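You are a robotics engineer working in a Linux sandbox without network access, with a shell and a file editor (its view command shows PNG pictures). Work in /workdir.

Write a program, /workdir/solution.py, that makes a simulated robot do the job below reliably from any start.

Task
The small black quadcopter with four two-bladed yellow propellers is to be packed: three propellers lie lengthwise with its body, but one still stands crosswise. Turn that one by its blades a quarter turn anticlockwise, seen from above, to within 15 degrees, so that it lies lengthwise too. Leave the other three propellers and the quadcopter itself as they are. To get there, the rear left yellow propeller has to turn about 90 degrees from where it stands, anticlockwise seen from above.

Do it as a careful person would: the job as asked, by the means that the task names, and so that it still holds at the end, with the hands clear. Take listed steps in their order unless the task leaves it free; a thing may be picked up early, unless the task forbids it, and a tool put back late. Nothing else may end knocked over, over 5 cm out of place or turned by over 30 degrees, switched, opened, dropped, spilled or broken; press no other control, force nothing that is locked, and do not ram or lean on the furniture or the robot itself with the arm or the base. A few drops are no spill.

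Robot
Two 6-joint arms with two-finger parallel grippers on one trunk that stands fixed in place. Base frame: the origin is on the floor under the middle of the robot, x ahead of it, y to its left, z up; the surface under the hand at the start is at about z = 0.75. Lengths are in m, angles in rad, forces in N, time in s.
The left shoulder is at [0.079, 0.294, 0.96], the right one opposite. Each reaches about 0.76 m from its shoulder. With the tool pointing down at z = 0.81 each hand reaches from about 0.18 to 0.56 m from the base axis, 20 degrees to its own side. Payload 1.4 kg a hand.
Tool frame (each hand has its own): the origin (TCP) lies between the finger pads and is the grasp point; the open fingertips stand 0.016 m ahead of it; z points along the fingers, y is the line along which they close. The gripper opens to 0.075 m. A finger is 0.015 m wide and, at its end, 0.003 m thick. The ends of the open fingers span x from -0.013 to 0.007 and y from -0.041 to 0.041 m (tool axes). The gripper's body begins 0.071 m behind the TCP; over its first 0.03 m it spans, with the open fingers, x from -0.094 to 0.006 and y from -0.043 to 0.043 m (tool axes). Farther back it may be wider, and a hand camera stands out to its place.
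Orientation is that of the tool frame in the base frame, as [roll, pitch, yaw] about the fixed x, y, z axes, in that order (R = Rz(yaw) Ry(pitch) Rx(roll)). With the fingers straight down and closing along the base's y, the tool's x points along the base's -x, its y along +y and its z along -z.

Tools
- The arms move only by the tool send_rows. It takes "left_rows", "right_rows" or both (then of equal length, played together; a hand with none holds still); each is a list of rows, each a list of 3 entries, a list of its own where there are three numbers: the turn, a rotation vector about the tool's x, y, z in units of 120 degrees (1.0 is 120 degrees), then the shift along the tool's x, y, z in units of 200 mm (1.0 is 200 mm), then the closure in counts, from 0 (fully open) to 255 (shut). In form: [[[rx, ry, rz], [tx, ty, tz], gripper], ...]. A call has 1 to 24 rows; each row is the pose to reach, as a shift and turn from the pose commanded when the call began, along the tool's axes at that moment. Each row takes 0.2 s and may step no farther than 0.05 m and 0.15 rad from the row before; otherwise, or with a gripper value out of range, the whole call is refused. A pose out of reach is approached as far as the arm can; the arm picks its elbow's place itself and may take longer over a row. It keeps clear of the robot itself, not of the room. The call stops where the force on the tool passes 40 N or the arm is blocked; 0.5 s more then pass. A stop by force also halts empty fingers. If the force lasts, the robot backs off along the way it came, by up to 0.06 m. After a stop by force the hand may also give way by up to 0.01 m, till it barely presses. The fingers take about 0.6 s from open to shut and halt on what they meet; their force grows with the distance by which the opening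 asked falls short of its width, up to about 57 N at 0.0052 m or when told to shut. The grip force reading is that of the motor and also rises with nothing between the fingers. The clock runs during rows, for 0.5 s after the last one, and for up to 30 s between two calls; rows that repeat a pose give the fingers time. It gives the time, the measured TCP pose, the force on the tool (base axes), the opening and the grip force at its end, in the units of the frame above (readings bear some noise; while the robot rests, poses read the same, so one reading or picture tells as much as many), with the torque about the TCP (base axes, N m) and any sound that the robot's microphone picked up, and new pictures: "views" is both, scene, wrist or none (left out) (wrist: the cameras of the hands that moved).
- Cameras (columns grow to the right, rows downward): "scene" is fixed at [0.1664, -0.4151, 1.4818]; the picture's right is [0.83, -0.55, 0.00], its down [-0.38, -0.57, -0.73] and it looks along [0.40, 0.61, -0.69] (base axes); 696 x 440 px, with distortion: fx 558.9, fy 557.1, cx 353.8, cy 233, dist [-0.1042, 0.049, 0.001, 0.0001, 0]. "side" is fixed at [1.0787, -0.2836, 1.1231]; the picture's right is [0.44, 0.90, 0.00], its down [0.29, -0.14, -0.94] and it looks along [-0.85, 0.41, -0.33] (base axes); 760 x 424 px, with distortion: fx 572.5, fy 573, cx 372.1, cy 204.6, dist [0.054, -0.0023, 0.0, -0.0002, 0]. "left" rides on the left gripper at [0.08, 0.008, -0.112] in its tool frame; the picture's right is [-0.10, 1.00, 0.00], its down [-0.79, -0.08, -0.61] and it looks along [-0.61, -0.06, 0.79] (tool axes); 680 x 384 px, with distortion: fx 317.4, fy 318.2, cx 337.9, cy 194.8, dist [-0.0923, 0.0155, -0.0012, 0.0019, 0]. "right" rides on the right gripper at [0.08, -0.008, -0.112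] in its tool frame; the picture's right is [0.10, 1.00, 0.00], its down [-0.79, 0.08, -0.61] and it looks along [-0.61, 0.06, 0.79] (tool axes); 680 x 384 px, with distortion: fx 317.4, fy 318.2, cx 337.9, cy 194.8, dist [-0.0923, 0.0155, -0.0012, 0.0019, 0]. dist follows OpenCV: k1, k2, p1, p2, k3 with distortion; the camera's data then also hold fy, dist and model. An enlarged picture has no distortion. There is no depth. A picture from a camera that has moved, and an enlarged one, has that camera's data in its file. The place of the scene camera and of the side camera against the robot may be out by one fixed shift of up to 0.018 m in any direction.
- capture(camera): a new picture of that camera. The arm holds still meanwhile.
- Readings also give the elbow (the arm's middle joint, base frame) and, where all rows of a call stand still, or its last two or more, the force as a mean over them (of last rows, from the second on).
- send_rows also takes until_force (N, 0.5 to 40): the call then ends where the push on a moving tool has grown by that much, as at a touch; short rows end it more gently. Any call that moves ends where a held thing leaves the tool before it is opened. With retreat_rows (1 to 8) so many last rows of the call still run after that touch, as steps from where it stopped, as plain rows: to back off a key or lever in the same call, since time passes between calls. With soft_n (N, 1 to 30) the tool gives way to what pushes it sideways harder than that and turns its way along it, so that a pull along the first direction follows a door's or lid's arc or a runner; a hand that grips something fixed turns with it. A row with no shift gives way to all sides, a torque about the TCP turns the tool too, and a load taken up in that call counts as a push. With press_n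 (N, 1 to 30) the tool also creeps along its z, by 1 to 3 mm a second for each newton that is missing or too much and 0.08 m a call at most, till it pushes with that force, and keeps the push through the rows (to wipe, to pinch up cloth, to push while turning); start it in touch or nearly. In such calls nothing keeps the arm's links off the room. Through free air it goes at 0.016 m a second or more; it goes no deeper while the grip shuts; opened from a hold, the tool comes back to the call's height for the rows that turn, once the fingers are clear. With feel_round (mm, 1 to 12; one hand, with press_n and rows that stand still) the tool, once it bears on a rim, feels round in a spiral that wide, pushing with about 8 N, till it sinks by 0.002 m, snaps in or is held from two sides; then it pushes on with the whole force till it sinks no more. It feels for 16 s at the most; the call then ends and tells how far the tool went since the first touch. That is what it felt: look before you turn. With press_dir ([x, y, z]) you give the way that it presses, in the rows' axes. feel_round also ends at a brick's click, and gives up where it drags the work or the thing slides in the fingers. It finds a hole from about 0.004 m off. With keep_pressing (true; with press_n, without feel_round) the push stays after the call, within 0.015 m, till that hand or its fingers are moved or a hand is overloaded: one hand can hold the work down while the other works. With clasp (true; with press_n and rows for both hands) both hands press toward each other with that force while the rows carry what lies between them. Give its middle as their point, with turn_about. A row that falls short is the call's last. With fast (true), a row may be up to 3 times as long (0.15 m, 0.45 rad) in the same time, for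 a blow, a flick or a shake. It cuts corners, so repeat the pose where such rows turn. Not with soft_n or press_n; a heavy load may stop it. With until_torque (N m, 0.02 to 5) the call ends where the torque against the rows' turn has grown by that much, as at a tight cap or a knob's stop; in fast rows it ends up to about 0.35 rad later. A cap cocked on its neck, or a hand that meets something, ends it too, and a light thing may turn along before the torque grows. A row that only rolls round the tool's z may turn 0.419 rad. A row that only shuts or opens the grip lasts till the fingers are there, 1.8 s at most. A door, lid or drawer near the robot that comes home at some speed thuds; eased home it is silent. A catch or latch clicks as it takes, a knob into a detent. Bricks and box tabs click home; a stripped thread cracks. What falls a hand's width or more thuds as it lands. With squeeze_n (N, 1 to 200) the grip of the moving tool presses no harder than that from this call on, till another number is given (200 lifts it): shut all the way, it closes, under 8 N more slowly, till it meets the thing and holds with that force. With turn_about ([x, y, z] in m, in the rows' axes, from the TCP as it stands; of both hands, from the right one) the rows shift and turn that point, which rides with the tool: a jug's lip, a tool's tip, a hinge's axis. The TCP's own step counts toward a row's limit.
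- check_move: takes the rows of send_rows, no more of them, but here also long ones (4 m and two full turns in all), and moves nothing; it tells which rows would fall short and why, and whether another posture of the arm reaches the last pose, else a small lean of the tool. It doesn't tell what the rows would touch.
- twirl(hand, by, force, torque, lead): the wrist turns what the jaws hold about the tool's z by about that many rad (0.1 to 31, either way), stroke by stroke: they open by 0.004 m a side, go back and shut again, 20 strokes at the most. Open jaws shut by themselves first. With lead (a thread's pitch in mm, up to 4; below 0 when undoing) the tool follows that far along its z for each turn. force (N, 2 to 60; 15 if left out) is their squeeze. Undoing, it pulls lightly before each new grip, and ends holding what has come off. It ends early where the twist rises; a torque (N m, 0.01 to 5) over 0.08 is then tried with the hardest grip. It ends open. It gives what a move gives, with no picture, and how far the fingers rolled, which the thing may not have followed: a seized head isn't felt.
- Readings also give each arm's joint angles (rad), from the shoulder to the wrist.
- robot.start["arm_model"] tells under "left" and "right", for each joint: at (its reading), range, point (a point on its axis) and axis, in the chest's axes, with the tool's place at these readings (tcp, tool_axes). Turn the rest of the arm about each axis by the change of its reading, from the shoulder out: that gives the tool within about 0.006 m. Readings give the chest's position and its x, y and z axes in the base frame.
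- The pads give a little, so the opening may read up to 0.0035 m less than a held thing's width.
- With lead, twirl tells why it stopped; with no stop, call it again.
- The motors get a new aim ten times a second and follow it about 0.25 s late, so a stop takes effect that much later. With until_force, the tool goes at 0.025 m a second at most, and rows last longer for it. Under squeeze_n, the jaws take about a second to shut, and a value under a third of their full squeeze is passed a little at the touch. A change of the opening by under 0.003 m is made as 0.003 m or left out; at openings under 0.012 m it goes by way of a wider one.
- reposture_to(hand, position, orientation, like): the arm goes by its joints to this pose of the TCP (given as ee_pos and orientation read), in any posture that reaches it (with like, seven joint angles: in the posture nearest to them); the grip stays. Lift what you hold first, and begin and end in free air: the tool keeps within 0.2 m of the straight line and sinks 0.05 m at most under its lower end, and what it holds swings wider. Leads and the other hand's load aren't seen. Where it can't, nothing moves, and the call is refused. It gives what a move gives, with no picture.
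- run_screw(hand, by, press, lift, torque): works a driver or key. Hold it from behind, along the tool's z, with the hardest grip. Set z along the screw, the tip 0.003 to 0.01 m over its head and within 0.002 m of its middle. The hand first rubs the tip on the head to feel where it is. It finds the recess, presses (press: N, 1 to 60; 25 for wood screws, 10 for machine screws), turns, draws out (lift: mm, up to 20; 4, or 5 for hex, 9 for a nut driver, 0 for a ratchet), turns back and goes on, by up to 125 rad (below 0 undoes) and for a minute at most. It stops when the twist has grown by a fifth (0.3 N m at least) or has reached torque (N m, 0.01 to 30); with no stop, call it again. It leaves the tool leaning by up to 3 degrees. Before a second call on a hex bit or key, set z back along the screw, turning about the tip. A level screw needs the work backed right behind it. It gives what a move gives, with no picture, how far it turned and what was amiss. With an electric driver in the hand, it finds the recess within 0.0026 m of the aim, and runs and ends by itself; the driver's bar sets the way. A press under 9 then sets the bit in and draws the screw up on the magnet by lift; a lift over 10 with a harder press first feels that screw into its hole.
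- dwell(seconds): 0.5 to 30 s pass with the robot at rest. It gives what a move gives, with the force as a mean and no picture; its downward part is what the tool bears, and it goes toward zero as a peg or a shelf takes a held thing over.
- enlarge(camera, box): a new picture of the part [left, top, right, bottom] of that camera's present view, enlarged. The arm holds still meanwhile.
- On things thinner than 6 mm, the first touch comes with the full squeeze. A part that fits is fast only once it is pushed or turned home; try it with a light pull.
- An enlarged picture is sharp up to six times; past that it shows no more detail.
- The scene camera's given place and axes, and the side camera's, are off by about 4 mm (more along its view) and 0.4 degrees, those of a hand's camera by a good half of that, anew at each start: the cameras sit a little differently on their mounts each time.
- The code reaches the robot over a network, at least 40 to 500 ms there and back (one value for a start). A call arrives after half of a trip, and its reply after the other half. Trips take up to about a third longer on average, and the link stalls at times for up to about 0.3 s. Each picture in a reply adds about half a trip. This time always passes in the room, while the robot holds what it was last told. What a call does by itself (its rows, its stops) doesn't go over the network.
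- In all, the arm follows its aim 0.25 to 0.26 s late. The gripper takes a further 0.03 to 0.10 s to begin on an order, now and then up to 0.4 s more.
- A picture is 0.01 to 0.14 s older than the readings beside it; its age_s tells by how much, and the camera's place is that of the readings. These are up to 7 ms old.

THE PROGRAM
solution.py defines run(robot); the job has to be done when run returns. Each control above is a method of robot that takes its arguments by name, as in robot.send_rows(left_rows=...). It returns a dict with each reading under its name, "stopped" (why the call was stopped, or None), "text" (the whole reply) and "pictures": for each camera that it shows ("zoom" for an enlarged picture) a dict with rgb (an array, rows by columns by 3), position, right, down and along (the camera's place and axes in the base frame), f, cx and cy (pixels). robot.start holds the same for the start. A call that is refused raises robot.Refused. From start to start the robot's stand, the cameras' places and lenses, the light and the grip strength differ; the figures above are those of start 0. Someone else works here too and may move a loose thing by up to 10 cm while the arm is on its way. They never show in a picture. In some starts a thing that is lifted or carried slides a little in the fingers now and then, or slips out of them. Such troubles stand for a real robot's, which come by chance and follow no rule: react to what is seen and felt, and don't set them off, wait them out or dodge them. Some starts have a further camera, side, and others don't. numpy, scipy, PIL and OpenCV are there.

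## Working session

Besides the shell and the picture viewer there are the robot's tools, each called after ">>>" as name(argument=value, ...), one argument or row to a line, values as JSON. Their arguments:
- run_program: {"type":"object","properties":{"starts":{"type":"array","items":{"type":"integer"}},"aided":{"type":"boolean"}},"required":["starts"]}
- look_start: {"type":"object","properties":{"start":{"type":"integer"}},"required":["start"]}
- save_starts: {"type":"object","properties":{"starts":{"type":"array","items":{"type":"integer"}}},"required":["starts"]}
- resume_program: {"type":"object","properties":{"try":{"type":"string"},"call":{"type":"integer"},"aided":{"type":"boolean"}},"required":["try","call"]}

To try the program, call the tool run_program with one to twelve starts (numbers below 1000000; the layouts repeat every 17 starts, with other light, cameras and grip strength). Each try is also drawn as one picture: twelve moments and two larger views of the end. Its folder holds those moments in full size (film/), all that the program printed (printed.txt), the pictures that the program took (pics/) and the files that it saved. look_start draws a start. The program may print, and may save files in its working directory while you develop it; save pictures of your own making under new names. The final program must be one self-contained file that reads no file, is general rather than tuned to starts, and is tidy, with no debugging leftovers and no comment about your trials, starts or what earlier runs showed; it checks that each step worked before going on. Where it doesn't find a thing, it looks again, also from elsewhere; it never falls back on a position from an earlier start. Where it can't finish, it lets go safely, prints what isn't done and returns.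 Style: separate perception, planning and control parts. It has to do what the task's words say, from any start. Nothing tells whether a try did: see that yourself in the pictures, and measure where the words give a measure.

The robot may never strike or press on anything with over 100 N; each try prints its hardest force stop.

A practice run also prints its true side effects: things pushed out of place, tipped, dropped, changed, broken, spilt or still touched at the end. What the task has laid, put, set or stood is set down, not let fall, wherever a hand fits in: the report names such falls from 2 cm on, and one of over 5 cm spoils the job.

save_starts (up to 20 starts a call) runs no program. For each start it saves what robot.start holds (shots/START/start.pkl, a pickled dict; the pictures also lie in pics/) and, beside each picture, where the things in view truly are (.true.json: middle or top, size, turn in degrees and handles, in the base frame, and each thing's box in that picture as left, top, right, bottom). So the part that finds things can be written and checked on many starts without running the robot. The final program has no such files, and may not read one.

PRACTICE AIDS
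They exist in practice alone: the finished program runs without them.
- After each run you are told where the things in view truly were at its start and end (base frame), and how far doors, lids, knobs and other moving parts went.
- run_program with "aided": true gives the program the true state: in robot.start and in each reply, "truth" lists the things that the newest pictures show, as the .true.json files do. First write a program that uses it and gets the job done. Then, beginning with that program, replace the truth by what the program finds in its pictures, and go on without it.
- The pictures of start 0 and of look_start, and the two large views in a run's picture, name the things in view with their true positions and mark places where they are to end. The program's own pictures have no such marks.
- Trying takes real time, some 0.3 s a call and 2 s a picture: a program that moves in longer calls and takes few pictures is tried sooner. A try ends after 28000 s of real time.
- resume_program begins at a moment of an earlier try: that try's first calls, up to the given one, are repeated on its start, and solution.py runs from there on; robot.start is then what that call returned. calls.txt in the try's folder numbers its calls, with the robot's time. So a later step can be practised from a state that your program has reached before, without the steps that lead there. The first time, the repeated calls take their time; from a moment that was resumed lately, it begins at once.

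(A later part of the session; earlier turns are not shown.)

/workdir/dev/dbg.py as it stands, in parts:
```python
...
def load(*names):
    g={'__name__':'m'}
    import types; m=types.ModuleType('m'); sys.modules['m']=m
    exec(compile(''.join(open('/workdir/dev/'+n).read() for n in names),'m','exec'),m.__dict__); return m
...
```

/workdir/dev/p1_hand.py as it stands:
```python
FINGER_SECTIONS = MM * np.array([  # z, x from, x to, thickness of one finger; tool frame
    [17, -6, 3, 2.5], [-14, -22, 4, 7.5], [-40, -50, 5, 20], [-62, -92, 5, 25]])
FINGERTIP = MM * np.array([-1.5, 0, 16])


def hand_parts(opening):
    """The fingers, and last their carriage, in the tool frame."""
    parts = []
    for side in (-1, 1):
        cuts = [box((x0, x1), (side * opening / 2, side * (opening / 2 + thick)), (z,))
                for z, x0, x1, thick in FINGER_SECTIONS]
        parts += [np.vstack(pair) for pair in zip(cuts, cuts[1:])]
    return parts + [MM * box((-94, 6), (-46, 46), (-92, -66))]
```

```bash
cd /workdir; cat dev/p2_percep.py; cat dev/kin.py; cat dev/dbg.py; cat dev/fingerfit.py; cat /tmp/f.py
```

```text
# --------------------------------------------------------------------------------- perception

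class Picture:
    """An undistorted picture with maps of how dark and how blade-coloured each pixel is."""

    def __init__(self, shot, tool=None, opening=0.0):
        rgb = shot["rgb"]
        self.focal, self.centre = shot["f"], np.array([shot["cx"], shot["cy"]])
        self.height, self.width = rgb.shape[:2]
        if shot.get("dist") is not None:
            lens, ideal = (np.array([[self.focal, 0, shot["cx"]], [0, fy, shot["cy"]], [0, 0, 1]])
                           for fy in (shot.get("fy", self.focal), self.focal))
            maps = cv2.initUndistortRectifyMap(lens, np.array(shot["dist"], float), None, ideal,
                                               (self.width, self.height), cv2.CV_32FC1)
            rgb = cv2.remap(rgb, *maps, cv2.INTER_LINEAR, borderMode=cv2.BORDER_REPLICATE)
        self.rgb = rgb
        axes = np.array([shot["right"], shot["down"], shot["along"]]).T
        self.camera = pose(Rotation.from_matrix(axes).as_matrix(), shot["position"])
        colour = cv2.GaussianBlur(rgb.astype(np.float32), (0, 0), 0.7) + 8
        light = (colour[..., 0] + colour[..., 1]) / 2
        self.dark = 1 - light / float(np.percentile(light, 85))
        self.green = 4 * np.log(colour[..., 1] / colour[..., 0])
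        self.tool = tool
        self.hidden = np.zeros(rgb.shape[:2], np.uint8)
        if tool is not None:
            for part in hand_parts(opening):
                self.hidden |= self.fill(self.project(apply(inverse(self.camera) @ tool, part)))
            self.hidden = cv2.dilate(self.hidden, np.ones((17, 17), np.uint8))

    def project(self, points):
        """Pixels of points that are given in the camera's frame."""
        return points[..., :2] / np.maximum(points[..., 2:], 0.01) * self.focal + self.centre

    def fill(self, pixels):
        mask = np.zeros((self.height, self.width), np.uint8)
        hull = cv2.convexHull(np.clip(pixels, -4000, 4000).astype(np.float32))
        return cv2.fillConvexPoly(mask, np.round(hull * 16).astype(np.int32), 1, shift=4)

    def lookup(self, layer, pixels):
        """A layer's values at the pixels, and whether the camera has a free view there."""
        x, y = np.moveaxis(np.round(pixels).astype(int), -1, 0)
        inside = (x >= 3) & (x < self.width - 3) & (y >= 3) & (y < self.height - 3)
        x, y = np.clip(x, 0, self.width - 1), np.clip(y, 0, self.height - 1)
        return layer[y, x], inside & (self.hidden[y, x] == 0)

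    def edges(self, layer, pixels, normals, reach):
        """Offsets along the normals to where the layer falls most, and how clear each edge is."""
        steps = np.arange(-reach - 2, reach + 2.1, 0.5)
        grid = (pixels[:, None] + normals[:, None] * steps[None, :, None]).astype(np.float32)
        profile = cv2.remap(layer, grid[..., 0], grid[..., 1], cv2.INTER_LINEAR,
                            borderMode=cv2.BORDER_REPLICATE)
        fall, steps = profile[:, :-4] - profile[:, 4:], steps[2:-2]
        best = np.clip((fall * np.exp(-0.5 * (steps / reach) ** 2)).argmax(1), 1, len(steps) - 2)
        before, peak, after = (fall[np.arange(len(best)), best + k] for k in (-1, 0, 1))
        nudge = 0.5 * (before - after) / np.minimum(before - 2 * peak + after, -1e-6)
        return steps[best] + 0.5 * np.clip(nudge, -1, 1), np.clip((peak - 0.06) / 0.15, 0, 1)

    def normal_gradient(self, points, normals):
        """How far each pixel moves along its normal when its point moves in the camera's frame."""
        depth = points[:, 2:]
        inward = -(normals * points[:, :2]).sum(1, keepdims=True) / depth
        return np.hstack([normals, inward]) * self.focal / depth


@dataclass
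class Sighting:
    """The quadcopter as one picture shows it."""
    place: np.ndarray           # its pose in the base frame, by that camera's reading
    angles: np.ndarray          # of the four propellers
    frame_match: float = 0.0    # share of the black outline in view that lies on an edge
    blade_match: tuple = (0.0,) * 4
    blade_seen: tuple = (0,) * 4     # outline points of each propeller that lie on an edge
    frame_seen: int = 0


def outline(picture, to_camera, angles, spacing=4):
    """Points on the model's outline against the table: 3D points, pixel normals, part numbers."""
    parts = blade_parts(angles) + FRAME
    corners = [picture.project(apply(to_camera, part)) for part in parts]
    cover = np.zeros((picture.height, picture.width), np.int32)
    for number, pixels in enumerate(corners):
        cover[picture.fill(pixels) > 0] |= 1 << number
    found = []
    for number, (part, pixels) in enumerate(zip(parts, corners)):
        first = cv2.convexHull(pixels.astype(np.float32), returnPoints=False)[:, 0]
        second = np.roll(first, -1)
        side = pixels[second] - pixels[first]
        length = np.linalg.norm(side, axis=1) + 1e-9
        run = np.r_[0, np.cumsum(length)]
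        at = np.arange(spacing / 2, min(run[-1], 3000), spacing)
        k = np.searchsorted(run, at) - 1
        share = ((at - run[k]) / length[k])[:, None]
        points = part[first[k]] * (1 - share) + part[second[k]] * share
        normals = side[k, ::-1] * [1, -1] / length[k, None]
        keep = np.ones(len(at), bool)
        for offset in (-2, 2, 4):
            others, free = picture.lookup(cover, pixels[first[k]] + side[k] * share + offset * normals)
            others = others & ~(1 << number)
            if offset < 0 and number >= 8:
                others &= 0xFF
            keep &= free & (others == 0)
        found.append((points[keep], normals[keep], np.full(keep.sum(), number)))
    return [np.concatenate(column) for column in zip(*found)]


def outline_errors(picture, to_camera, angles, reach):
    """The outline with each point's offset to the edge found for it, and that edge's weight."""
    points, normals, numbers = outline(picture, to_camera, angles)
    pixels = picture.project(apply(to_camera, points))
    offsets, weights = np.zeros((2, len(points)))
    for layer, chosen in ((picture.green, numbers < 8), (picture.dark, numbers >= 8)):
        if chosen.any():
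            offsets[chosen], weights[chosen] = picture.edges(layer, pixels[chosen], normals[chosen], reach)
    return points, normals, numbers, offsets, weights


def fit_quadcopter(picture, guess, turn_spread, shift_spread, reaches):
    """Fit pose and propeller angles to the picture's edges, within the spreads of the guess."""
    start = inverse(picture.camera) @ guess.place
    to_camera, angles = start, np.array(guess.angles, float)
    stiffness = np.diag(1 / np.repeat([turn_spread, shift_spread, 10 * DEG], (3, 3, 4)) ** 2)
    for reach in reaches:
        points, normals, numbers, offsets, weights = outline_errors(picture, to_camera, angles, reach)
        gradient = picture.normal_gradient(apply(to_camera, points), normals) @ to_camera[:3, :3]
        spin = [np.cross(points - hub, gradient)[:, 2] * (numbers // 2 == k) for k, hub in enumerate(HUBS)]
        jacobian = np.column_stack([np.cross(points, gradient), gradient, *spin])
        scale = max(1.0, reach / 3)
        weighted = jacobian.T * weights / (1 + (offsets / scale) ** 2) / (2 * scale) ** 2
        drift = inverse(start) @ to_camera
        strayed = np.r_[turn_vector(drift[:3, :3]), drift[:3, 3], np.zeros(4)]
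        step = np.linalg.solve(weighted @ jacobian + stiffness, weighted @ offsets - stiffness @ strayed)
        to_camera = to_camera @ pose(turn(step[:3]), step[3:6])
        angles += step[6:]
    _, _, numbers, offsets, weights = outline_errors(picture, to_camera, angles, 4)
    good = weights * (np.abs(offsets) < 2)
    groups = [numbers // 2 == k for k in range(4)] + [numbers >= 8]
    seen = [int(good[group].sum()) for group in groups]
    match = [count / max(group.sum(), 1) for count, group in zip(seen, groups)]
    return Sighting(picture.camera @ to_camera, angles, match[4], tuple(match[:4]), tuple(seen[:4]), seen[4])


import numpy as np, cv2, pickle, json, os, time
from scipy.spatial.transform import Rotation as Rot
from scipy.optimize import least_squares

def pose(R,p):
    T=np.eye(4); T[:3,:3]=R; T[:3,3]=p; return T
def inv(T):
    return pose(T[:3,:3].T,-T[:3,:3].T@T[:3,3])
def rv(v): return Rot.from_rotvec(v).as_matrix()
def tool_R(heading,tilt,roll):
    down=np.diag([-1.,1,-1])
    return rv([0,0,heading])@rv([0,-tilt,0])@down@rv([0,0,roll])
class Kin:
    def __init__(s,start,hand):
        m=start['arm_model'][hand]
        s.at=np.array(m['at']); s.rng=np.array(m['range']); s.pt=np.array(m['point']); s.ax=np.array(m['axis'])
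        s.chest=pose(np.array(start['chest axes']).T,start['chest position'])
        s.T0=pose(np.array(m['tool_axes']).T,m['tcp'])
        s.free=[i for i in range(7) if np.linalg.norm(s.ax[i])>.5]
    def fk(s,q):
        T=s.chest.copy()
        for i in s.free:
            R=rv(s.ax[i]/np.linalg.norm(s.ax[i])*(q[i]-s.at[i])); T=T@pose(R,s.pt[i]-R@s.pt[i])
        return T@s.T0
    def ik(s,T,q0=None):
        q=np.array(s.at if q0 is None else q0,float)
        def res(x):
            q[s.free]=x; F=s.fk(q)
            return np.r_[F[:3,3]-T[:3,3],.2*Rot.from_matrix(F[:3,:3]@T[:3,:3].T).as_rotvec()]
        r=least_squares(res,q[s.free].copy(),bounds=(s.rng[s.free,0],s.rng[s.free,1]))
        q[s.free]=r.x
        return q,np.linalg.norm(r.fun)
class Arm:
    def __init__(s,robot,hand):
        s.robot=robot; s.hand=hand; s.last=robot.start; s.cmd=s.meas(); s.grip=0
    def meas(s):
        return pose(Rot.from_euler('xyz',s.last[s.hand+'_orientation']).as_matrix(),s.last[s.hand+'_ee_pos'])
    def send(s,poses,**kw):
        for k in range(0,len(poses),24):
            rows=[]
            for T in poses[k:k+24]:
                D=inv(s.cmd)@T
                rows.append([(Rot.from_matrix(D[:3,:3]).as_rotvec()/np.radians(120)).tolist(),(D[:3,3]/.2).tolist(),int(s.grip)])
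            s.last=s.robot.send_rows(**{s.hand+'_rows':rows},**kw)
            s.cmd=T
            if s.last['stopped']: print('STOP',s.last['stopped'])
        return s.last
    def line(s,A,B,step=.03,turn=.12):
        w=Rot.from_matrix(B[:3,:3]@A[:3,:3].T).as_rotvec(); d=B[:3,3]-A[:3,3]
        n=int(max(1,np.ceil(np.linalg.norm(d)/step),np.ceil(np.linalg.norm(w)/turn)))
        return [pose(rv(w*k/n)@A[:3,:3],A[:3,3]+d*k/n) for k in range(1,n+1)]
    def go(s,T,step=.03,hold=1,**kw):
        return s.send(s.line(s.cmd,T,step)+[T]*hold,**kw)
import pickle,sys,glob,json,time
sys.path.insert(0,'/workdir/dev')
from mont import mont
def load(*names):
    g={'__name__':'m'}
    import types; m=types.ModuleType('m'); sys.modules['m']=m
    exec(compile(''.join(open('/workdir/dev/'+n).read() for n in names),'m','exec'),m.__dict__); return m
import numpy as np,cv2
np.set_printoptions(precision=1,suppress=True,linewidth=190)
def overlay(m,pic,s,txt=''):
    im=pic.rgb[:,:,::-1].copy()
    cs,_=cv2.findContours(pic.hidden,cv2.RETR_EXTERNAL,cv2.CHAIN_APPROX_NONE); cv2.drawContours(im,cs,-1,(0,0,255),1)
    if s is not None:
        T=m.inverse(pic.camera)@s.place
        P,N,K=m.outline(pic,T,s.angles)
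        for q,k in zip(pic.project(m.apply(T,P)),K): cv2.circle(im,tuple(int(v) for v in np.round(q*16)),14,(255,0,0) if k<8 else (255,255,0),-1,cv2.LINE_AA,4)
    cv2.putText(im,txt,(5,im.shape[0]-10),0,.6,(255,255,255),2); return im
def toolpose(m,r,h): return m.pose(m.Rotation.from_euler('xyz',r[h+'_orientation']).as_matrix(),r[h+'_ee_pos'])
exec(open('/workdir/dev/dbg.py').read())
m=load('p0_head.py','p1_hand.py','p2_percep.py')
items=[]
for s in range(17):
    st=pickle.load(open(f'shots/{s}/start.pkl','rb'))
    for h in ('left','right'): items.append(((s,h),m.Picture(st['pictures'][h]),toolpose(m,st,h),st[h+'_opening']))
for s,run in ((0,'002_start0'),(0,'004_start0'),(3,'004_start3')):
    for n,r,c in pickle.load(open(f'runs/{run}/log.pkl','rb')):
        if n in('d','c','rb','rc','look3','arc30','arc60'):
            h='right' if n[0]=='r' else 'left'; items.append(((s,h),m.Picture(r['pictures'][h]),toolpose(m,r,h),r[h+'_opening']))
ids=sorted({i[0] for i in items})
Z=np.array([14,6,-4,-12,-18,-28,-38])*1e-3
x0=np.r_[np.array([3,4.2,6,7.5,10,15,20]),np.array([3,3,3.3,4,4,4.5,5]),17]*1e-3
def model(x,op):
    P=[];Tn=[]
    for s in(-1,1):
        C=np.c_[x[7:14],s*(op/2+x[:7]),Z]
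        for a,b in zip(C,C[1:]):
            for t in (.125,.375,.625,.875): P.append(a+(b-a)*t); Tn.append((b-a)*s)
        for t in (.0006,.0012,.0016): P.append([x[7]-.001,s*(op/2+t),x[14]]); Tn.append([0,1e-3,0])
    return np.array(P),np.array(Tn)
x=x0.copy(); E={i:np.zeros(6) for i in ids}
for reach in (12,10,8,6,4,3,3,3,3):
    N=15+6*len(ids); H=np.zeros((N,N)); g=np.zeros(N); tot=[]
    for i,pic,tool,op in items:
        e=E[i]; T=m.pose(m.turn(e[:3]),e[3:])@m.inverse(pic.camera)@tool
        P,Tn=model(x,op); Q=m.apply(T,P); px=pic.project(Q); t=pic.project(m.apply(T,P+Tn*.01))-px; n=np.c_[t[:,1],-t[:,0]]/np.linalg.norm(t,axis=1)[:,None]
        off,w=pic.edges(pic.dark,px,n,reach); w=w*(pic.lookup(pic.dark,px+n*(off[:,None]+3))[0]<.45)/(1+(off/max(.7,reach/3))**2)/4
        G=pic.normal_gradient(Q,n); J=np.c_[np.array([(((model(x+1e-6*np.eye(15)[k],op)[0]-P)/1e-6)@T[:3,:3].T*G).sum(1) for k in range(15)]).T,np.cross(Q,G),G]
        idx=np.r_[np.arange(15),15+6*ids.index(i)+np.arange(6)]; H[np.ix_(idx,idx)]+=(J.T*w)@J; g[idx]+=(J.T*w)@off; tot.append(w.mean()*4)
    sig=np.r_[np.full(15,.003),np.tile([.0025]*3+[.0015]*3,len(ids))]; cur=np.r_[x-x0,np.concatenate([E[i] for i in ids])]
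    d=np.linalg.solve(H+np.diag(1/sig**2),g-cur/sig**2); x=x+d[:15]
    for k,i in enumerate(ids): E[i]=E[i]+d[15+6*k:21+6*k]
    print(reach,np.round(np.mean(tot),2),x*1000)
A=np.array([E[i] for i in ids if i[1]=='right']); print('right mean',A.mean(0)*1000,'std',A.std(0)*1000); print({i:E[i]*1000 for i in ids if i[0] in(0,3)})
print(np.round(tot,1))
exec(open('/workdir/dev/dbg.py').read())
m=load('p0_head.py','p1_hand.py','p2_percep.py')
import kin
from scipy.spatial import cKDTree, ConvexHull
st=pickle.load(open('shots/0/start.pkl','rb')); K=kin.Kin(st,'left')
rng=np.random.default_rng(0)
def surf(P,n):
    h=ConvexHull(P,qhull_options='QJ'); tri=P[h.simplices]; a=np.linalg.norm(np.cross(tri[:,1]-tri[:,0],tri[:,2]-tri[:,0]),axis=1)
    k=rng.choice(len(a),int(a.sum()/2*n)+5,p=a/a.sum()); w=rng.dirichlet([1,1,1],len(k)); return np.vstack([P,(tri[k]*w[...,None]).sum(1)])
hp=m.hand_parts(0)
tipc=np.vstack([surf(hp[i],2e6) for i in (0,3)])
rest=np.vstack([surf(hp[i],1e5) for i in (1,2,4,5,6)]+[surf(m.rod([-.044,0,-.08],[-.044,0,-.2],.032),5e4)])
cam=np.vstack([surf(m.rod([.08,.008,-.112],[.08+.015,.008,-.112-.02],.015),1e5),surf(m.rod([.08,.008,-.125],[-.02,0,-.125],.005),1e5)])
Xc=m.inverse(toolpose(m,st,'left'))@m.Picture(st['pictures']['left']).camera
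ims=[]
for hub in ([.6788,-.0405],[.6078,-.0405]):
  D=m.pose(m.turn_z(-np.pi/4),[*hub,.75])
  for roll in (-110,-90,-75,20,30,45,60,75):
   for hd in (-20,-35,-50):
    out=[]
    for tilt in range(20,66,2):
        R=kin.tool_R(*np.radians([hd,tilt,roll])); P=m.apply(D,m.HUBS[0]+m.turn_z(np.radians(55))@[.04,0,.010])
        q,e=K.ik(m.pose(R,P-R@m.FINGERTIP))
        if e<1e-4 and q[3]>.6: break
    else: continue
    Rd=D[:3,:3].T@R; c=(tipc-m.FINGERTIP)@Rd.T; low=c[:,2].min(); c[:,2]+=.010-low
    sl=c[(c[:,2]>.017)&(c[:,2]<.020)]; cen=sl.mean(0)*[1,1,0]
    dmin=[9,9,9]
    for a in (50,80,110,140,165):
        tip=m.HUBS[0]+m.turn_z(np.radians(a))@[.037,0,0]-cen+[0,0,.010-low]
        T=m.pose(Rd,tip-Rd@m.FINGERTIP)
        ang=np.radians([max(93,a+20),0,0,0])
        dr=cKDTree(np.vstack([surf(p,2e5) for p in m.FRAME+m.blade_parts(ang)[1:]]))
        for i,cl in enumerate((tipc[::8],rest,cam)): dmin[i]=min(dmin[i],dr.query(m.apply(T,cl))[0].min())
        if hub[0]>.65 and hd==-20 and roll in(-90,30,45,60) and a in (50,110,165):
            pic=m.Picture(st['pictures']['left']); im=np.full((384,680,3),200,np.uint8); C=m.inverse(T@Xc)
            for p in m.FRAME: im[pic.fill(pic.project(m.apply(C,p)))>0]=40
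            for p in m.blade_parts(ang): im[pic.fill(pic.project(m.apply(C,p)))>0]=(0,220,200)
            for p in hp: im[pic.fill(pic.project(m.apply(m.inverse(Xc),p)))>0]=(120,60,60)
            cv2.putText(im,f'roll {roll} a {a}',(5,370),0,.8,(0,0,255),2); ims.append(im)
    print(hub[0],'roll',roll,'hd',hd,'tilt',tilt,'clear tip/hand/cam',np.array(dmin)*1000,'table hand/cam',np.array([m.apply(T,rest)[:,2].min(),m.apply(T,cam)[:,2].min()])*1000,'slice',np.ptp(sl[:,:2],axis=0)*1000,cen[:2]*1000,'q7',round(q[6],2))
mont(ims,'/tmp/m0.png',3,450)
```

```bash
cd /workdir; cat dev/explore3.py; cat dev/mont.py; ls runs runs/004_start0 runs/004_start0/pics | head -70; python -c "
import pickle
st=pickle.load(open('shots/0/start.pkl','rb'))
print(st.keys()); print(st['arm_model']['left']); print({k:v for k,v in st['pictures']['left'].items() if k!='rgb'})
"
```

```text
def run(robot):
    L=Arm(robot,'left'); K=Kin(robot.start,'left'); log=[]
    np.set_printoptions(precision=1,suppress=True,linewidth=200)
    H=np.array([t for t in robot.start['truth'] if t['name']=='small quadcopter'][0]['centre'])+[.025,.072,0]; H[2]=.75
    tip=np.array([-.003,0,.016])
    def at(P,hd,tilt,roll):
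        R=tool_R(*np.radians([hd,tilt,roll])); return pose(R,np.array(P)-R@tip)
    state={'q':np.array(robot.start['left_joint angles'])}
    def rec(name,r):
        q=np.array(r['left_joint angles']); qc,e=K.ik(L.cmd,q); log.append((name,r,L.cmd.copy())); m=L.meas()
        print(name,r['time_s'],'err',(m[:3,3]-L.cmd[:3,3])*1000,'q-qc',np.delete(q-qc,2)*1000,'dq',np.delete(q-state['q'],2)*1000,'fk',(K.fk(q)-m)[:3,3]*1000,r['left_wrist_force'],r['stopped'],'REACH' if 'out of reach' in r['text'] else '')
        state['q']=q
    rec('start',robot.start)
    T=at(H+[-.1,.03,.2],-20,40,-100)
    L.last=robot.reposture_to(hand='left',position=T[:3,3].tolist(),orientation=Rot.from_matrix(T[:3,:3]).as_euler('xyz').tolist(),like=K.ik(T)[0].tolist()); L.cmd=T; rec('repo',L.last)
    L.grip=255
    rec('shut',L.send([T]*4,views='wrist',squeeze_n=15))
    for nm,d,t in (('look1',[.03,-.12,.17],40),('look2',[.03,-.08,.14],50),('look3',[.04,-.04,.10],52)):
        T=at(H+d,-25,t+12*(nm=='look1'),-100); rec(nm,L.go(T,views='wrist'))
        log.append(('zoom',robot.enlarge(camera='left',box=[0,0,680,384]),None))
    def arc(a,z): return at(H+[.04*np.cos(np.radians(a)),.04*np.sin(np.radians(a)),z],-20,54,-100)
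    for z in (.10,.09,.085,.08,.075): rec('down',L.go(arc(0,z),views='wrist' if z in(.1,.075) else 'none'))
    for a in range(10,121,10): rec('arc%d'%a,L.go(arc(a,.075),step=.004,views='wrist' if a%30==0 else 'none'))
    for z in (.078,.081,.084,.087,.09,.093,.096,.093,.09,.087,.084,.081,.078,.075): rec('z',L.go(arc(120,z),hold=0))
    rec('dw',robot.dwell(seconds=2))
    pickle.dump(log,open('log.pkl','wb'))
import sys,cv2,numpy as np
def mont(ims,out,cols=2,W=680):
    ims=[cv2.resize(i,(W,int(i.shape[0]*W/i.shape[1])),interpolation=cv2.INTER_AREA) for i in ims]
    H=max(i.shape[0] for i in ims)
    ims=[np.pad(i,((0,H-i.shape[0]),(0,0),(0,0))) for i in ims]
    while len(ims)%cols: ims.append(ims[0]*0)
    cv2.imwrite(out,np.vstack([np.hstack(ims[k:k+cols]) for k in range(0,len(ims),cols)]))
if __name__=='__main__':
    ims=[]
    for f in sys.argv[3:]:
        i=cv2.imread(f); cv2.putText(i,f.split('/')[-1],(5,20),0,.6,(255,0,0),2); ims.append(i)
    c=int(sys.argv[2]); mont(ims,sys.argv[1],c,680 if c<3 else 1800//c)
runs:
002_start0
003_start0
003_start1
003_start12
003_start13
003_start15
003_start2
003_start3
003_start4
003_start6
003_start7
003_start9
004_start0
004_start3

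runs/004_start0:
calls.txt
film
film.png
log.pkl
pics
printed.txt
solution.py

runs/004_start0/pics:
000_left.json
000_left.png
000_right.json
000_right.png
000_scene.json
000_scene.png
000_side.json
000_side.png
002_left.json
002_left.png
004_left.json
004_left.png
005_zoom.json
005_zoom.png
006_left.json
006_left.png
007_zoom.json
007_zoom.png
008_left.json
008_left.png
010_zoom.json
010_zoom.png
011_left.json
011_left.png
015_left.json
015_left.png
019_left.json
019_left.png
023_left.json
023_left.png
027_left.json
027_left.png
030_left.json
030_left.png
dict_keys(['stopped', 'text', 'time_s', 'left_ee_pos', 'left_orientation', 'left_wrist_force', 'left_moment', 'left_opening', 'left_gripper_force', 'left_joint angles', 'left_elbow', 'right_ee_pos', 'right_orientation', 'right_wrist_force', 'right_moment', 'right_opening', 'right_gripper_force', 'right_joint angles', 'right_elbow', 'chest position', 'chest axes', 'pictures', 'arm_model'])
{'at': [0.29793, 0.25377, 0.0, 1.59104, 1.28439, 1.5619, 0.29636], 'range': [[-2.58309, 3.01942], [-1.53589, 2.05949], [0.0, 0.0], [0.03491, 3.05433], [-1.53589, 1.53589], [0.03491, 3.10669], [-2.05949, 2.05949]], 'point': [[0.06, 0.3, -0.0409], [0.0791, 0.2941, 0.0], [0.0791, 0.2941, 0.0], [0.1425, 0.2746, 0.2555], [0.3834, 0.2006, 0.247], [0.4221, 0.1888, 0.1735], [0.3847, 0.2, 0.1377]], 'axis': [[0.0, 0.0, -1.0], [0.2936, 0.9559, 0.0], [0.0, 0.0, 0.0], [0.2936, 0.9559, 0.0], [0.2936, 0.9559, 0.0], [0.9559, -0.2936, 0.0124], [-0.0092, 0.0121, 0.9999]], 'slides': [False, False, False, False, False, False, False], 'tcp': [0.3419, 0.1984, 0.0063], 'tool_axes': [[-1.0, 0.0017, -0.0093], [0.0018, 0.9999, -0.0121], [0.0092, -0.0121, -0.9999]]}
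{'position': array([0.2616, 0.2076, 1.0772]), 'right': array([ 0.0993,  0.995 , -0.0116]), 'down': array([ 0.7813, -0.0707,  0.6202]), 'along': array([ 0.6163, -0.0707, -0.7843]), 'f': 317.4, 'cx': 337.9, 'cy': 194.8, 'fy': 318.2, 'dist': array([-0.0923,  0.0155, -0.0012,  0.0019,  0.    ]), 'model': 'radial', 'age_s': 0.024}
```

View /workdir/start0/pics/000_scene.png

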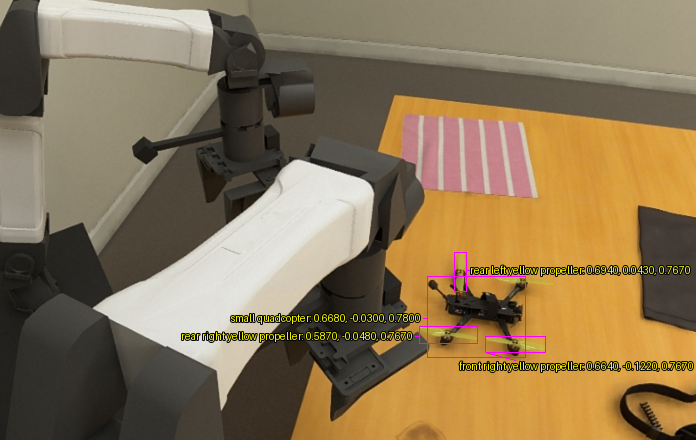

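```bash
cd /workdir; P=runs/004_start0/pics; python dev/mont.py /tmp/m0.png 2 $P/000_right.png $P/000_left.png $P/002_left.png $P/004_left.png $P/006_left.png $P/008_left.png $P/015_left.png $P/030_left.png; cat runs/004_start0/printed.txt | cut -c1-220; cat runs/004_start3/printed.txt | cut -c1-220
```

```text
start 0.0 err [0. 0. 0.] q-qc [ 1.3 -0.9  0.7  0.9  0.7  1.8] dq [0. 0. 0. 0. 0. 0.] fk [-0.5 -0.2  0.1] [0.0, -0.1, 0.0] None 
repo 1.4 err [-1.5  2.5  4.2] q-qc [ -0.7 -15.8   8.5   1.8   7.1  -1.3] dq [  32.  290. -163. -819.    4. 1433.] fk [ 0.  -0.4  0.4] [-6.7, 3.5, -0.6] None 
shut 7.4 err [-0.5  1.   3.3] q-qc [-0.7 -8.8  1.5  1.8  3.1 -0.3] dq [ 0.  7. -7.  0. -4.  1.] fk [0.2 0.  0.5] [-4.4, 0.6, 0.0] None 
look1 9.4 err [-26.8  34.3  20.2] q-qc [ -30.3 -124.4   85.5  128.2  -22.2  -16.9] dq [  115.   712. -1096.   199.    28.    32.] fk [-0.2 -0.5  0.2] [-6.4, 2.7, 0.7] None REACH
look2 11.0 err [-32.9  35.   -9.3] q-qc [ -28.4 -285.4  516.4 -119.    -3.   -10.1] dq [ -59. -135.  431. -202.  -33.  -35.] fk [0.2 0.  0.7] [14.6, -6.3, 0.3] None 
look3 12.6 err [-36.2  36.1  -4.2] q-qc [ -31.5 -311.7  583.4 -200.8    1.3   -6.2] dq [ -74.  -43.  257. -254.  -58.  -46.] fk [ 0.  -0.3  0.8] [9.6, -2.3, -1.6] None 
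down 14.2 err [-38.8  32.4  -0.6] q-qc [ -34.7 -205.6  352.3  -75.3  -19.9  -20.4] dq [ -47.  -96.  206. -146.   12.   14.] fk [-0.1  0.1 -0. ] [7.4, -2.6, -0.5] None 
down 15.3 err [-37.7  32.7   8.2] q-qc [ -34.7 -220.3  356.7  -81.1  -19.9  -20.4] dq [  0.   2.  12. -30.   0.   0.] fk [-0.  -0.5  0.5] [0.0, 1.1, -0.2] None 
down 16.4 err [-36.1  32.1  15.1] q-qc [ -34.7 -229.1  355.9  -83.4  -17.9  -20.4] dq [  0.   0.   2. -14.   2.   0.] fk [ 0.  -0.   0.3] [6.3, -1.6, 0.2] None 
down 17.5 err [-36.8  32.9  16.9] q-qc [ -35.7 -237.3  365.7  -86.1  -17.9  -20.4] dq [ -1.   1.  12. -14.   0.   0.] fk [-0.1  0.1  0.5] [0.4, 0.0, 1.5] None 
down 18.5 err [-35.4  32.2  20.7] q-qc [ -34.7 -240.7  366.2  -92.1  -17.9  -20.4] dq [  1.   6.   2. -17.   0.   0.] fk [-0.4 -0.2  0.2] [0.8, 0.0, 1.4] None 
arc10 19.9 err [-35.9  33.1  14.7] q-qc [ -35.3 -224.5  352.2  -83.7  -10.7  -14.7] dq [-12.   1.  17.  -7.  -2.  -1.] fk [-0.1 -0.1 -0.1] [2.0, -0.6, 1.2] None 
arc20 21.2 err [-36.5  33.5   6.9] q-qc [ -34.8 -204.3  334.1  -74.1   -7.1  -10.5] dq [-10.   0.  23. -11.  -5.  -2.] fk [-0.2 -0.6  0.3] [4.1, -1.2, -0.9] None 
arc30 22.4 err [-38.6  34.6  -2.6] q-qc [ -38.4 -181.3  318.4  -64.7   -8.5  -13.9] dq [-13.  -1.  33. -15.  -9.  -9.] fk [ 0.2  0.2 -0.2] [5.9, -2.3, -1.8] None 
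arc40 23.9 err [-38.8  34.4  -0.3] q-qc [ -38.3 -179.9  304.6  -55.7   -8.   -14.2] dq [ -8. -25.  40. -18.  -6.  -5.] fk [ 0.4 -0.2  0.3] [-0.3, -0.3, -0.2] None 
arc50 25.2 err [-38.6  34.8  -0. ] q-qc [ -40.9 -174.9  289.7  -48.    -9.9  -15.4] dq [ -9. -23.  42. -21.  -7.  -5.] fk [0.8 0.2 1.3] [10.2, -3.0, -4.2] None 
arc60 26.4 err [-38.2  34.6   0.7] q-qc [ -41.4 -166.4  273.7  -35.8  -12.2  -16.7] dq [ -5. -20.  42. -17.  -6.  -4.] fk [-0.2 -0.1 -0.7] [5.9, -1.8, -1.8] None 
arc70 27.8 err [-37.6  34.3   1.2] q-qc [ -41.  -163.2  260.2  -29.6  -11.3  -15.3] dq [ -2. -25.  44. -23.  -1.   0.] fk [-0.  -0.4  0.8] [6.3, -2.0, -1.7] None 
arc80 29.1 err [-38.8  34.    1.3] q-qc [ -40.8 -161.9  254.7  -24.4  -11.1  -15.2] dq [  0. -26.  50. -23.   0.   0.] fk [ 0.2 -0.3  0.8] [5.9, -1.7, -1.5] None 
arc90 30.4 err [-38.1  34.2   2.7] q-qc [ -42.9 -159.2  243.3  -14.6  -12.8  -16.5] dq [  0. -23.  41. -17.   0.   0.] fk [-0.1  0.3  0.2] [6.6, -1.3, -3.0] None 
arc100 31.7 err [-37.8  34.7   2.4] q-qc [ -44.4 -154.6  233.3  -10.9  -15.4  -19.1] dq [  3. -19.  38. -21.   1.   0.] fk [ 0.3 -0.   0.7] [5.1, -1.2, -2.5] None 
arc110 33.0 err [-37.9  35.1   3.6] q-qc [ -45.2 -154.7  228.5   -5.8  -20.9  -21.1] dq [  6. -21.  38. -17.   0.   2.] fk [-0.1 -0.7  0.2] [5.0, 0.0, -1.6] None 
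arc120 34.2 err [-38.   36.    3.3] q-qc [ -49.1 -152.8  225.    -2.8  -24.1  -26.4] dq [  5. -16.  33. -16.   4.   0.] fk [ 0.1  0.3 -0.1] [4.9, -0.9, -1.9] None 
z 35.2 err [-37.6  35.2   5.2] q-qc [ -47.1 -155.9  227.5   -8.2  -22.1  -26.4] dq [  2. -10.   2.   2.   2.   0.] fk [-0.2  0.2 -0.5] [3.3, -0.8, -1.9] None 
z 36.1 err [-37.7  35.1   3.7] q-qc [ -47.1 -153.2  228.2  -14.6  -22.1  -26.4] dq [ 0. -4.  0.  1.  0.  0.] fk [0.2 0.2 0.1] [2.3, -0.2, -2.0] None 
z 37.0 err [-37.5  35.2   3. ] q-qc [ -47.1 -151.5  227.   -16.1  -22.1  -26.4] dq [ 0. -5. -2.  6.  0.  0.] fk [0.3 0.1 0.3] [1.6, -1.0, -3.1] None 
z 37.8 err [-37.9  35.1   2.2] q-qc [ -47.1 -151.9  228.   -16.7  -22.1  -26.4] dq [ 0. -7.  0.  7.  0.  0.] fk [0.5 0.2 0.8] [1.4, -0.8, -1.4] None 
z 38.7 err [-37.7  34.9   3. ] q-qc [ -47.1 -154.3  229.1  -17.4  -22.1  -26.4] dq [ 0. -9.  0.  7.  0.  0.] fk [0.2 0.4 0.8] [0.6, -0.5, -2.3] None 
z 39.6 err [-38.5  35.3   3.3] q-qc [ -47.1 -155.8  230.4  -13.1  -22.1  -26.4] dq [ 0. -8.  0. 12.  0.  0.] fk [ 0.1  0.2 -0.2] [0.5, 0.1, -2.0] None 
z 40.4 err [-39.2  35.2   1.5] q-qc [ -46.1 -153.5  230.8  -10.9  -22.1  -26.4] dq [ 1. -4. -1. 10.  0.  0.] fk [-0.1 -0.1 -0.6] [-0.6, 0.3, -2.3] None 
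z 41.3 err [-39.2  34.9   4.1] q-qc [ -46.1 -159.8  229.4   -5.1  -22.1  -26.4] dq [ 0.  0.  0. -2.  0.  0.] fk [0.2 0.2 0.2] [0.8, 0.5, -1.7] None 
z 42.2 err [-39.2  35.1   7. ] q-qc [ -46.1 -166.3  228.1    2.6  -22.1  -26.4] dq [0. 0. 0. 0. 0. 0.] fk [ 0.2 -0.   0.3] [1.4, -0.7, -0.4] None 
z 43.0 err [-38.6  34.7  10.3] q-qc [ -46.1 -170.9  227.     5.3  -22.1  -26.4] dq [ 0.  2.  0. -5.  0.  0.] fk [ 0.1  0.3 -0.2] [-0.4, 1.1, 0.5] None 
z 43.9 err [-37.1  34.3  14.7] q-qc [ -46.1 -177.5  226.     0.9  -22.1  -26.4] dq [  0.   0.   0. -12.   0.   0.] fk [0.3 0.3 0.6] [-1.9, 0.7, 2.2] None 
z 44.8 err [-35.4  34.4  19.7] q-qc [ -46.1 -182.2  225.2   -3.6  -22.1  -26.4] dq [  0.   2.   0. -12.   0.   0.] fk [ 0.1 -0.2 -0.3] [0.9, 0.1, 1.4] None 
z 45.7 err [-35.2  33.9  21.2] q-qc [ -46.1 -185.9  225.5   -0.2  -22.1  -26.4] dq [ 0.  3.  1. -4.  0.  0.] fk [-0.1  0.3 -0.1] [0.3, 0.4, 2.2] None 
z 46.5 err [-35.9  34.   21.2] q-qc [ -46.1 -188.8  231.    -4.8  -21.1  -24.4] dq [  0.   4.   6. -12.   1.   2.] fk [0.3 0.5 0.5] [0.3, -0.1, 1.8] None 
dw 49.2 err [-35.9  34.   21.2] q-qc [ -46.1 -187.8  232.    -4.8  -21.1  -24.4] dq [0. 1. 1. 0. 0. 0.] fk [-0.1  0.6 -0.4] [-3.3, 1.7, 2.4] None 
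start 0.0 err [0. 0. 0.] q-qc [ 0.2 -0.3 -1.   0.1  0.1  0.8] dq [0. 0. 0. 0. 0. 0.] fk [ 0.2 -0.1  0.3] [-0.8, -0.5, 0.0] None 
repo 1.4 err [-3.1  2.   1.9] q-qc [ -0.  -13.6   8.4  10.6   7.4  -0.7] dq [   9.  261. -126. -829.    7. 1414.] fk [0.1 0.4 0.2] [-6.3, 2.7, -0.4] None 
shut 7.5 err [-0.5  0.8  3.6] q-qc [-0.  -8.6  1.4 -0.4  3.4  0.3] dq [  0.   5.  -7. -11.  -4.   1.] fk [ 0.5 -0.2  0.5] [-2.1, 0.8, 0.4] None 
look1 10.1 err [-31.6  34.6 -12.3] q-qc [-29.9 -53.3  21.6 185.4 -26.8 -16.5] dq [  115.   783. -1160.   259.    23.    32.] fk [0.1 0.1 0.9] [0.7, -0.1, 0.0] None REACH
look2 12.2 err [-27.8  32.2  17.6] q-qc [ -27.9 -323.3  529.6 -156.7   -6.6   -7.6] dq [ -59. -244.  508. -297.  -32.  -33.] fk [ 0.  -0.2  0.5] [-15.3, 6.1, -1.0] None 
look3 14.4 err [-28.   34.5  20.6] q-qc [ -34.1 -323.4  540.8 -187.7   -0.3   -6.8] dq [ -77.  -19.  206. -206.  -56.  -49.] fk [-0.1  0.2 -0.5] [-0.2, -0.1, 2.8] None 
down 16.6 err [-33.6  32.6  -0.3] q-qc [ -35.2 -188.9  327.   -78.9  -15.5  -18. ] dq [ -45.  -66.  220. -161.   18.   17.] fk [-0.  -0.5  0.2] [7.6, -2.0, -1.7] None 
down 18.2 err [-31.9  32.   10.8] q-qc [ -35.2 -204.6  324.4  -76.7  -13.5  -18. ] dq [  0.   1.   5. -22.   2.   0.] fk [ 0.3 -0.1  0.4] [3.4, -0.6, 0.3] None 
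down 19.5 err [-32.2  32.3  14.2] q-qc [ -35.2 -213.4  331.6  -78.1  -13.5  -18. ] dq [  0.   0.  10. -13.   0.   0.] fk [ 0.  -0.2  0.2] [-1.1, -1.0, 1.8] None 
down 20.8 err [-32.2  32.2  18.3] q-qc [ -35.2 -222.5  336.4  -81.7  -13.5  -18. ] dq [  0.   0.   7. -15.   0.   0.] fk [ 0.5 -0.2  1. ] [0.3, -0.6, 2.4] None 
down 22.0 err [-32.5  31.9  18.4] q-qc [ -34.2 -225.   343.9  -88.8  -13.5  -18. ] dq [  1.   7.   9. -18.   0.   0.] fk [ 0.2 -0.5  1.1] [0.7, -0.6, 2.0] None 
arc10 23.7 err [-32.1  31.6  14.6] q-qc [ -32.9 -209.8  327.   -80.3   -6.3  -11.3] dq [-10.   0.  14.  -7.  -2.   0.] fk [ 0.  -0.5  0.4] [2.7, -1.5, 1.8] None 
arc20 25.2 err [-32.9  32.3   7.1] q-qc [ -34.3 -190.6  310.   -69.8   -2.7  -10.1] dq [-12.  -1.  24. -10.  -5.  -5.] fk [ 0.2 -0.   0.4] [3.4, -1.0, -0.5] None 
arc30 26.7 err [-35.4  32.8  -2.1] q-qc [ -35.9 -170.8  298.4  -61.5   -4.1   -9.5] dq [-11.  -4.  37. -16.  -9.  -5.] fk [0.4 0.3 0.1] [5.7, -2.3, -2.1] None 
arc40 28.4 err [-34.6  32.7  -0.3] q-qc [ -36.8 -167.3  281.7  -51.5   -4.6  -10.7] dq [ -9. -23.  37. -17.  -7.  -6.] fk [0.2 0.2 0.9] [5.3, -1.9, -1.7] None 
arc50 29.9 err [-34.5  32.7  -1. ] q-qc [ -37.4 -158.4  266.9  -43.9   -4.5  -12. ] dq [ -7. -19.  42. -21.  -5.  -5.] fk [0.1 0.1 0.4] [4.9, -1.1, -3.3] None 
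arc60 31.4 err [-33.9  33.2  -0. ] q-qc [ -37.9 -153.   252.   -33.7   -5.8  -12.3] dq [ -5. -23.  43. -19.  -5.  -3.] fk [-0.5 -0.7 -0. ] [4.3, -1.3, -2.8] None 
arc70 33.0 err [-34.5  32.5   1. ] q-qc [ -38.5 -150.7  241.6  -25.6   -5.9  -12.9] dq [ -3. -26.  47. -21.  -2.  -2.] fk [-0.  0. -0.] [5.1, -1.4, -1.8] None 
arc80 34.5 err [-34.8  32.7   0.6] q-qc [ -38.3 -145.5  233.1  -22.4   -5.7  -12.7] dq [  0. -22.  47. -25.   0.   0.] fk [ 0.  -0.5 -0.3] [4.7, -1.5, -2.2] None 
arc90 35.9 err [-34.8  33.2   1. ] q-qc [ -40.4 -144.8  226.7  -16.6   -7.4  -14. ] dq [  0. -25.  46. -21.   0.   0.] fk [-0.1 -0.1  0.1] [3.8, -1.5, -1.7] None 
arc100 37.5 err [-35.1  33.7   1.5] q-qc [ -41.9 -144.2  221.7  -14.    -9.   -16.6] dq [  3. -23.  43. -22.   2.   0.] fk [ 0.2 -0.1  0.4] [4.3, -1.5, -2.6] None 
arc110 39.0 err [-34.3  33.7   2.1] q-qc [ -43.7 -140.3  211.    -7.9  -14.5  -18.6] dq [  5. -17.  32. -16.   0.   2.] fk [ 0.3 -0.1  0.4] [6.1, -2.1, -3.3] None 
arc120 40.4 err [-34.1  32.6   2.6] q-qc [ -43.6 -138.4  204.4   -2.9  -18.7  -20.9] dq [  9. -16.  30. -14.   3.   3.] fk [0.2 0.4 0.2] [4.9, -0.4, -1.1] None 
z 41.7 err [-34.1  33.    4.7] q-qc [ -43.6 -143.5  210.   -10.2  -20.7  -20.9] dq [  0. -12.   5.   0.  -2.   0.] fk [-0.1 -0.3  0.1] [6.5, -1.1, -2.8] None 
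z 42.8 err [-33.8  32.6   2.6] q-qc [ -43.6 -138.8  208.7  -14.7  -18.7  -20.9] dq [ 0. -2. -2.  3.  2.  0.] fk [0.2 0.3 0.5] [2.5, -0.1, -1.5] None 
z 43.9 err [-34.3  32.8   3.3] q-qc [ -43.6 -140.1  209.5  -15.2  -18.7  -20.9] dq [ 0. -8.  0.  7.  0.  0.] fk [0.6 0.1 0.1] [1.6, 0.7, -2.5] None 
z 44.9 err [-33.3  32.9   6. ] q-qc [ -43.6 -144.5  210.5  -20.8  -18.7  -20.9] dq [  0. -11.   0.   2.   0.   0.] fk [ 0.5 -0.2  0.3] [3.4, -0.7, -1.9] None 
z 46.0 err [-34.8  33.1   2.5] q-qc [ -43.6 -140.9  211.6  -14.5  -18.7  -20.9] dq [ 0. -3.  0. 14.  0.  0.] fk [ 0.3 -0.  -0.1] [1.6, -0.1, -1.9] None 
z 47.0 err [-35.   33.1   2.7] q-qc [ -43.6 -143.5  212.9  -13.2  -18.7  -20.9] dq [ 0. -9.  0.  9.  0.  0.] fk [0.2 0.1 0.2] [1.6, -0.2, -2.2] None 
z 48.1 err [-35.4  32.9   3.1] q-qc [ -43.6 -144.1  214.3  -14.   -18.7  -20.9] dq [ 0. -7.  0.  7.  0.  0.] fk [ 0.3  0.3 -0.5] [1.2, -0.2, -2.8] None 
z 49.1 err [-35.3  32.9   5.9] q-qc [ -43.6 -150.5  212.9   -6.2  -18.7  -20.9] dq [0. 0. 0. 0. 0. 0.] fk [ 0.2  0.3 -0.3] [-1.2, -0.1, -1.4] None 
z 50.2 err [-35.2  33.1   9.2] q-qc [ -43.6 -156.9  211.6   -0.5  -18.7  -20.9] dq [ 0.  0.  0. -2.  0.  0.] fk [ 0.3  0.1 -0.2] [4.7, -1.1, -1.0] None 
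z 51.3 err [-34.3  32.4  13.2] q-qc [ -41.6 -163.5  210.5    0.2  -18.7  -20.9] dq [ 2.  0.  0. -7.  0.  0.] fk [ 0.1 -0.6  0.1] [-0.8, 0.3, 1.3] None 
z 52.4 err [-33.5  32.3  17.1] q-qc [ -41.6 -170.1  209.5    0.8  -18.7  -20.9] dq [ 0.  0.  0. -7.  0.  0.] fk [ 0.2 -0.7  0.5] [-2.2, 0.9, 2.8] None 
z 53.4 err [-33.   32.   17.4] q-qc [ -41.6 -167.8  208.7   -0.7  -18.7  -20.9] dq [ 0.  9.  0. -9.  0.  0.] fk [ 0.1 -0.5 -0.3] [-0.5, 1.6, 1.6] None 
z 54.6 err [-32.   32.1  18.9] q-qc [ -41.6 -169.5  210.    -3.2  -18.7  -20.9] dq [  0.   5.   2. -10.   0.   0.] fk [-0.6 -0.7 -0.5] [-1.1, 0.5, 2.5] None 
z 55.7 err [-32.5  32.   18.8] q-qc [ -41.6 -171.4  211.4   -4.9  -18.7  -20.9] dq [ 0.  5.  2. -9.  0.  0.] fk [ 0.1 -0.6  0.6] [1.1, 0.0, 1.2] None 
dw 58.5 err [-32.5  32.   18.8] q-qc [ -41.6 -169.4  211.4   -4.9  -18.7  -20.9] dq [0. 2. 0. 0. 0. 0.] fk [-0.1 -0.6 -0.6] [0.5, 1.1, 2.3] None 
```

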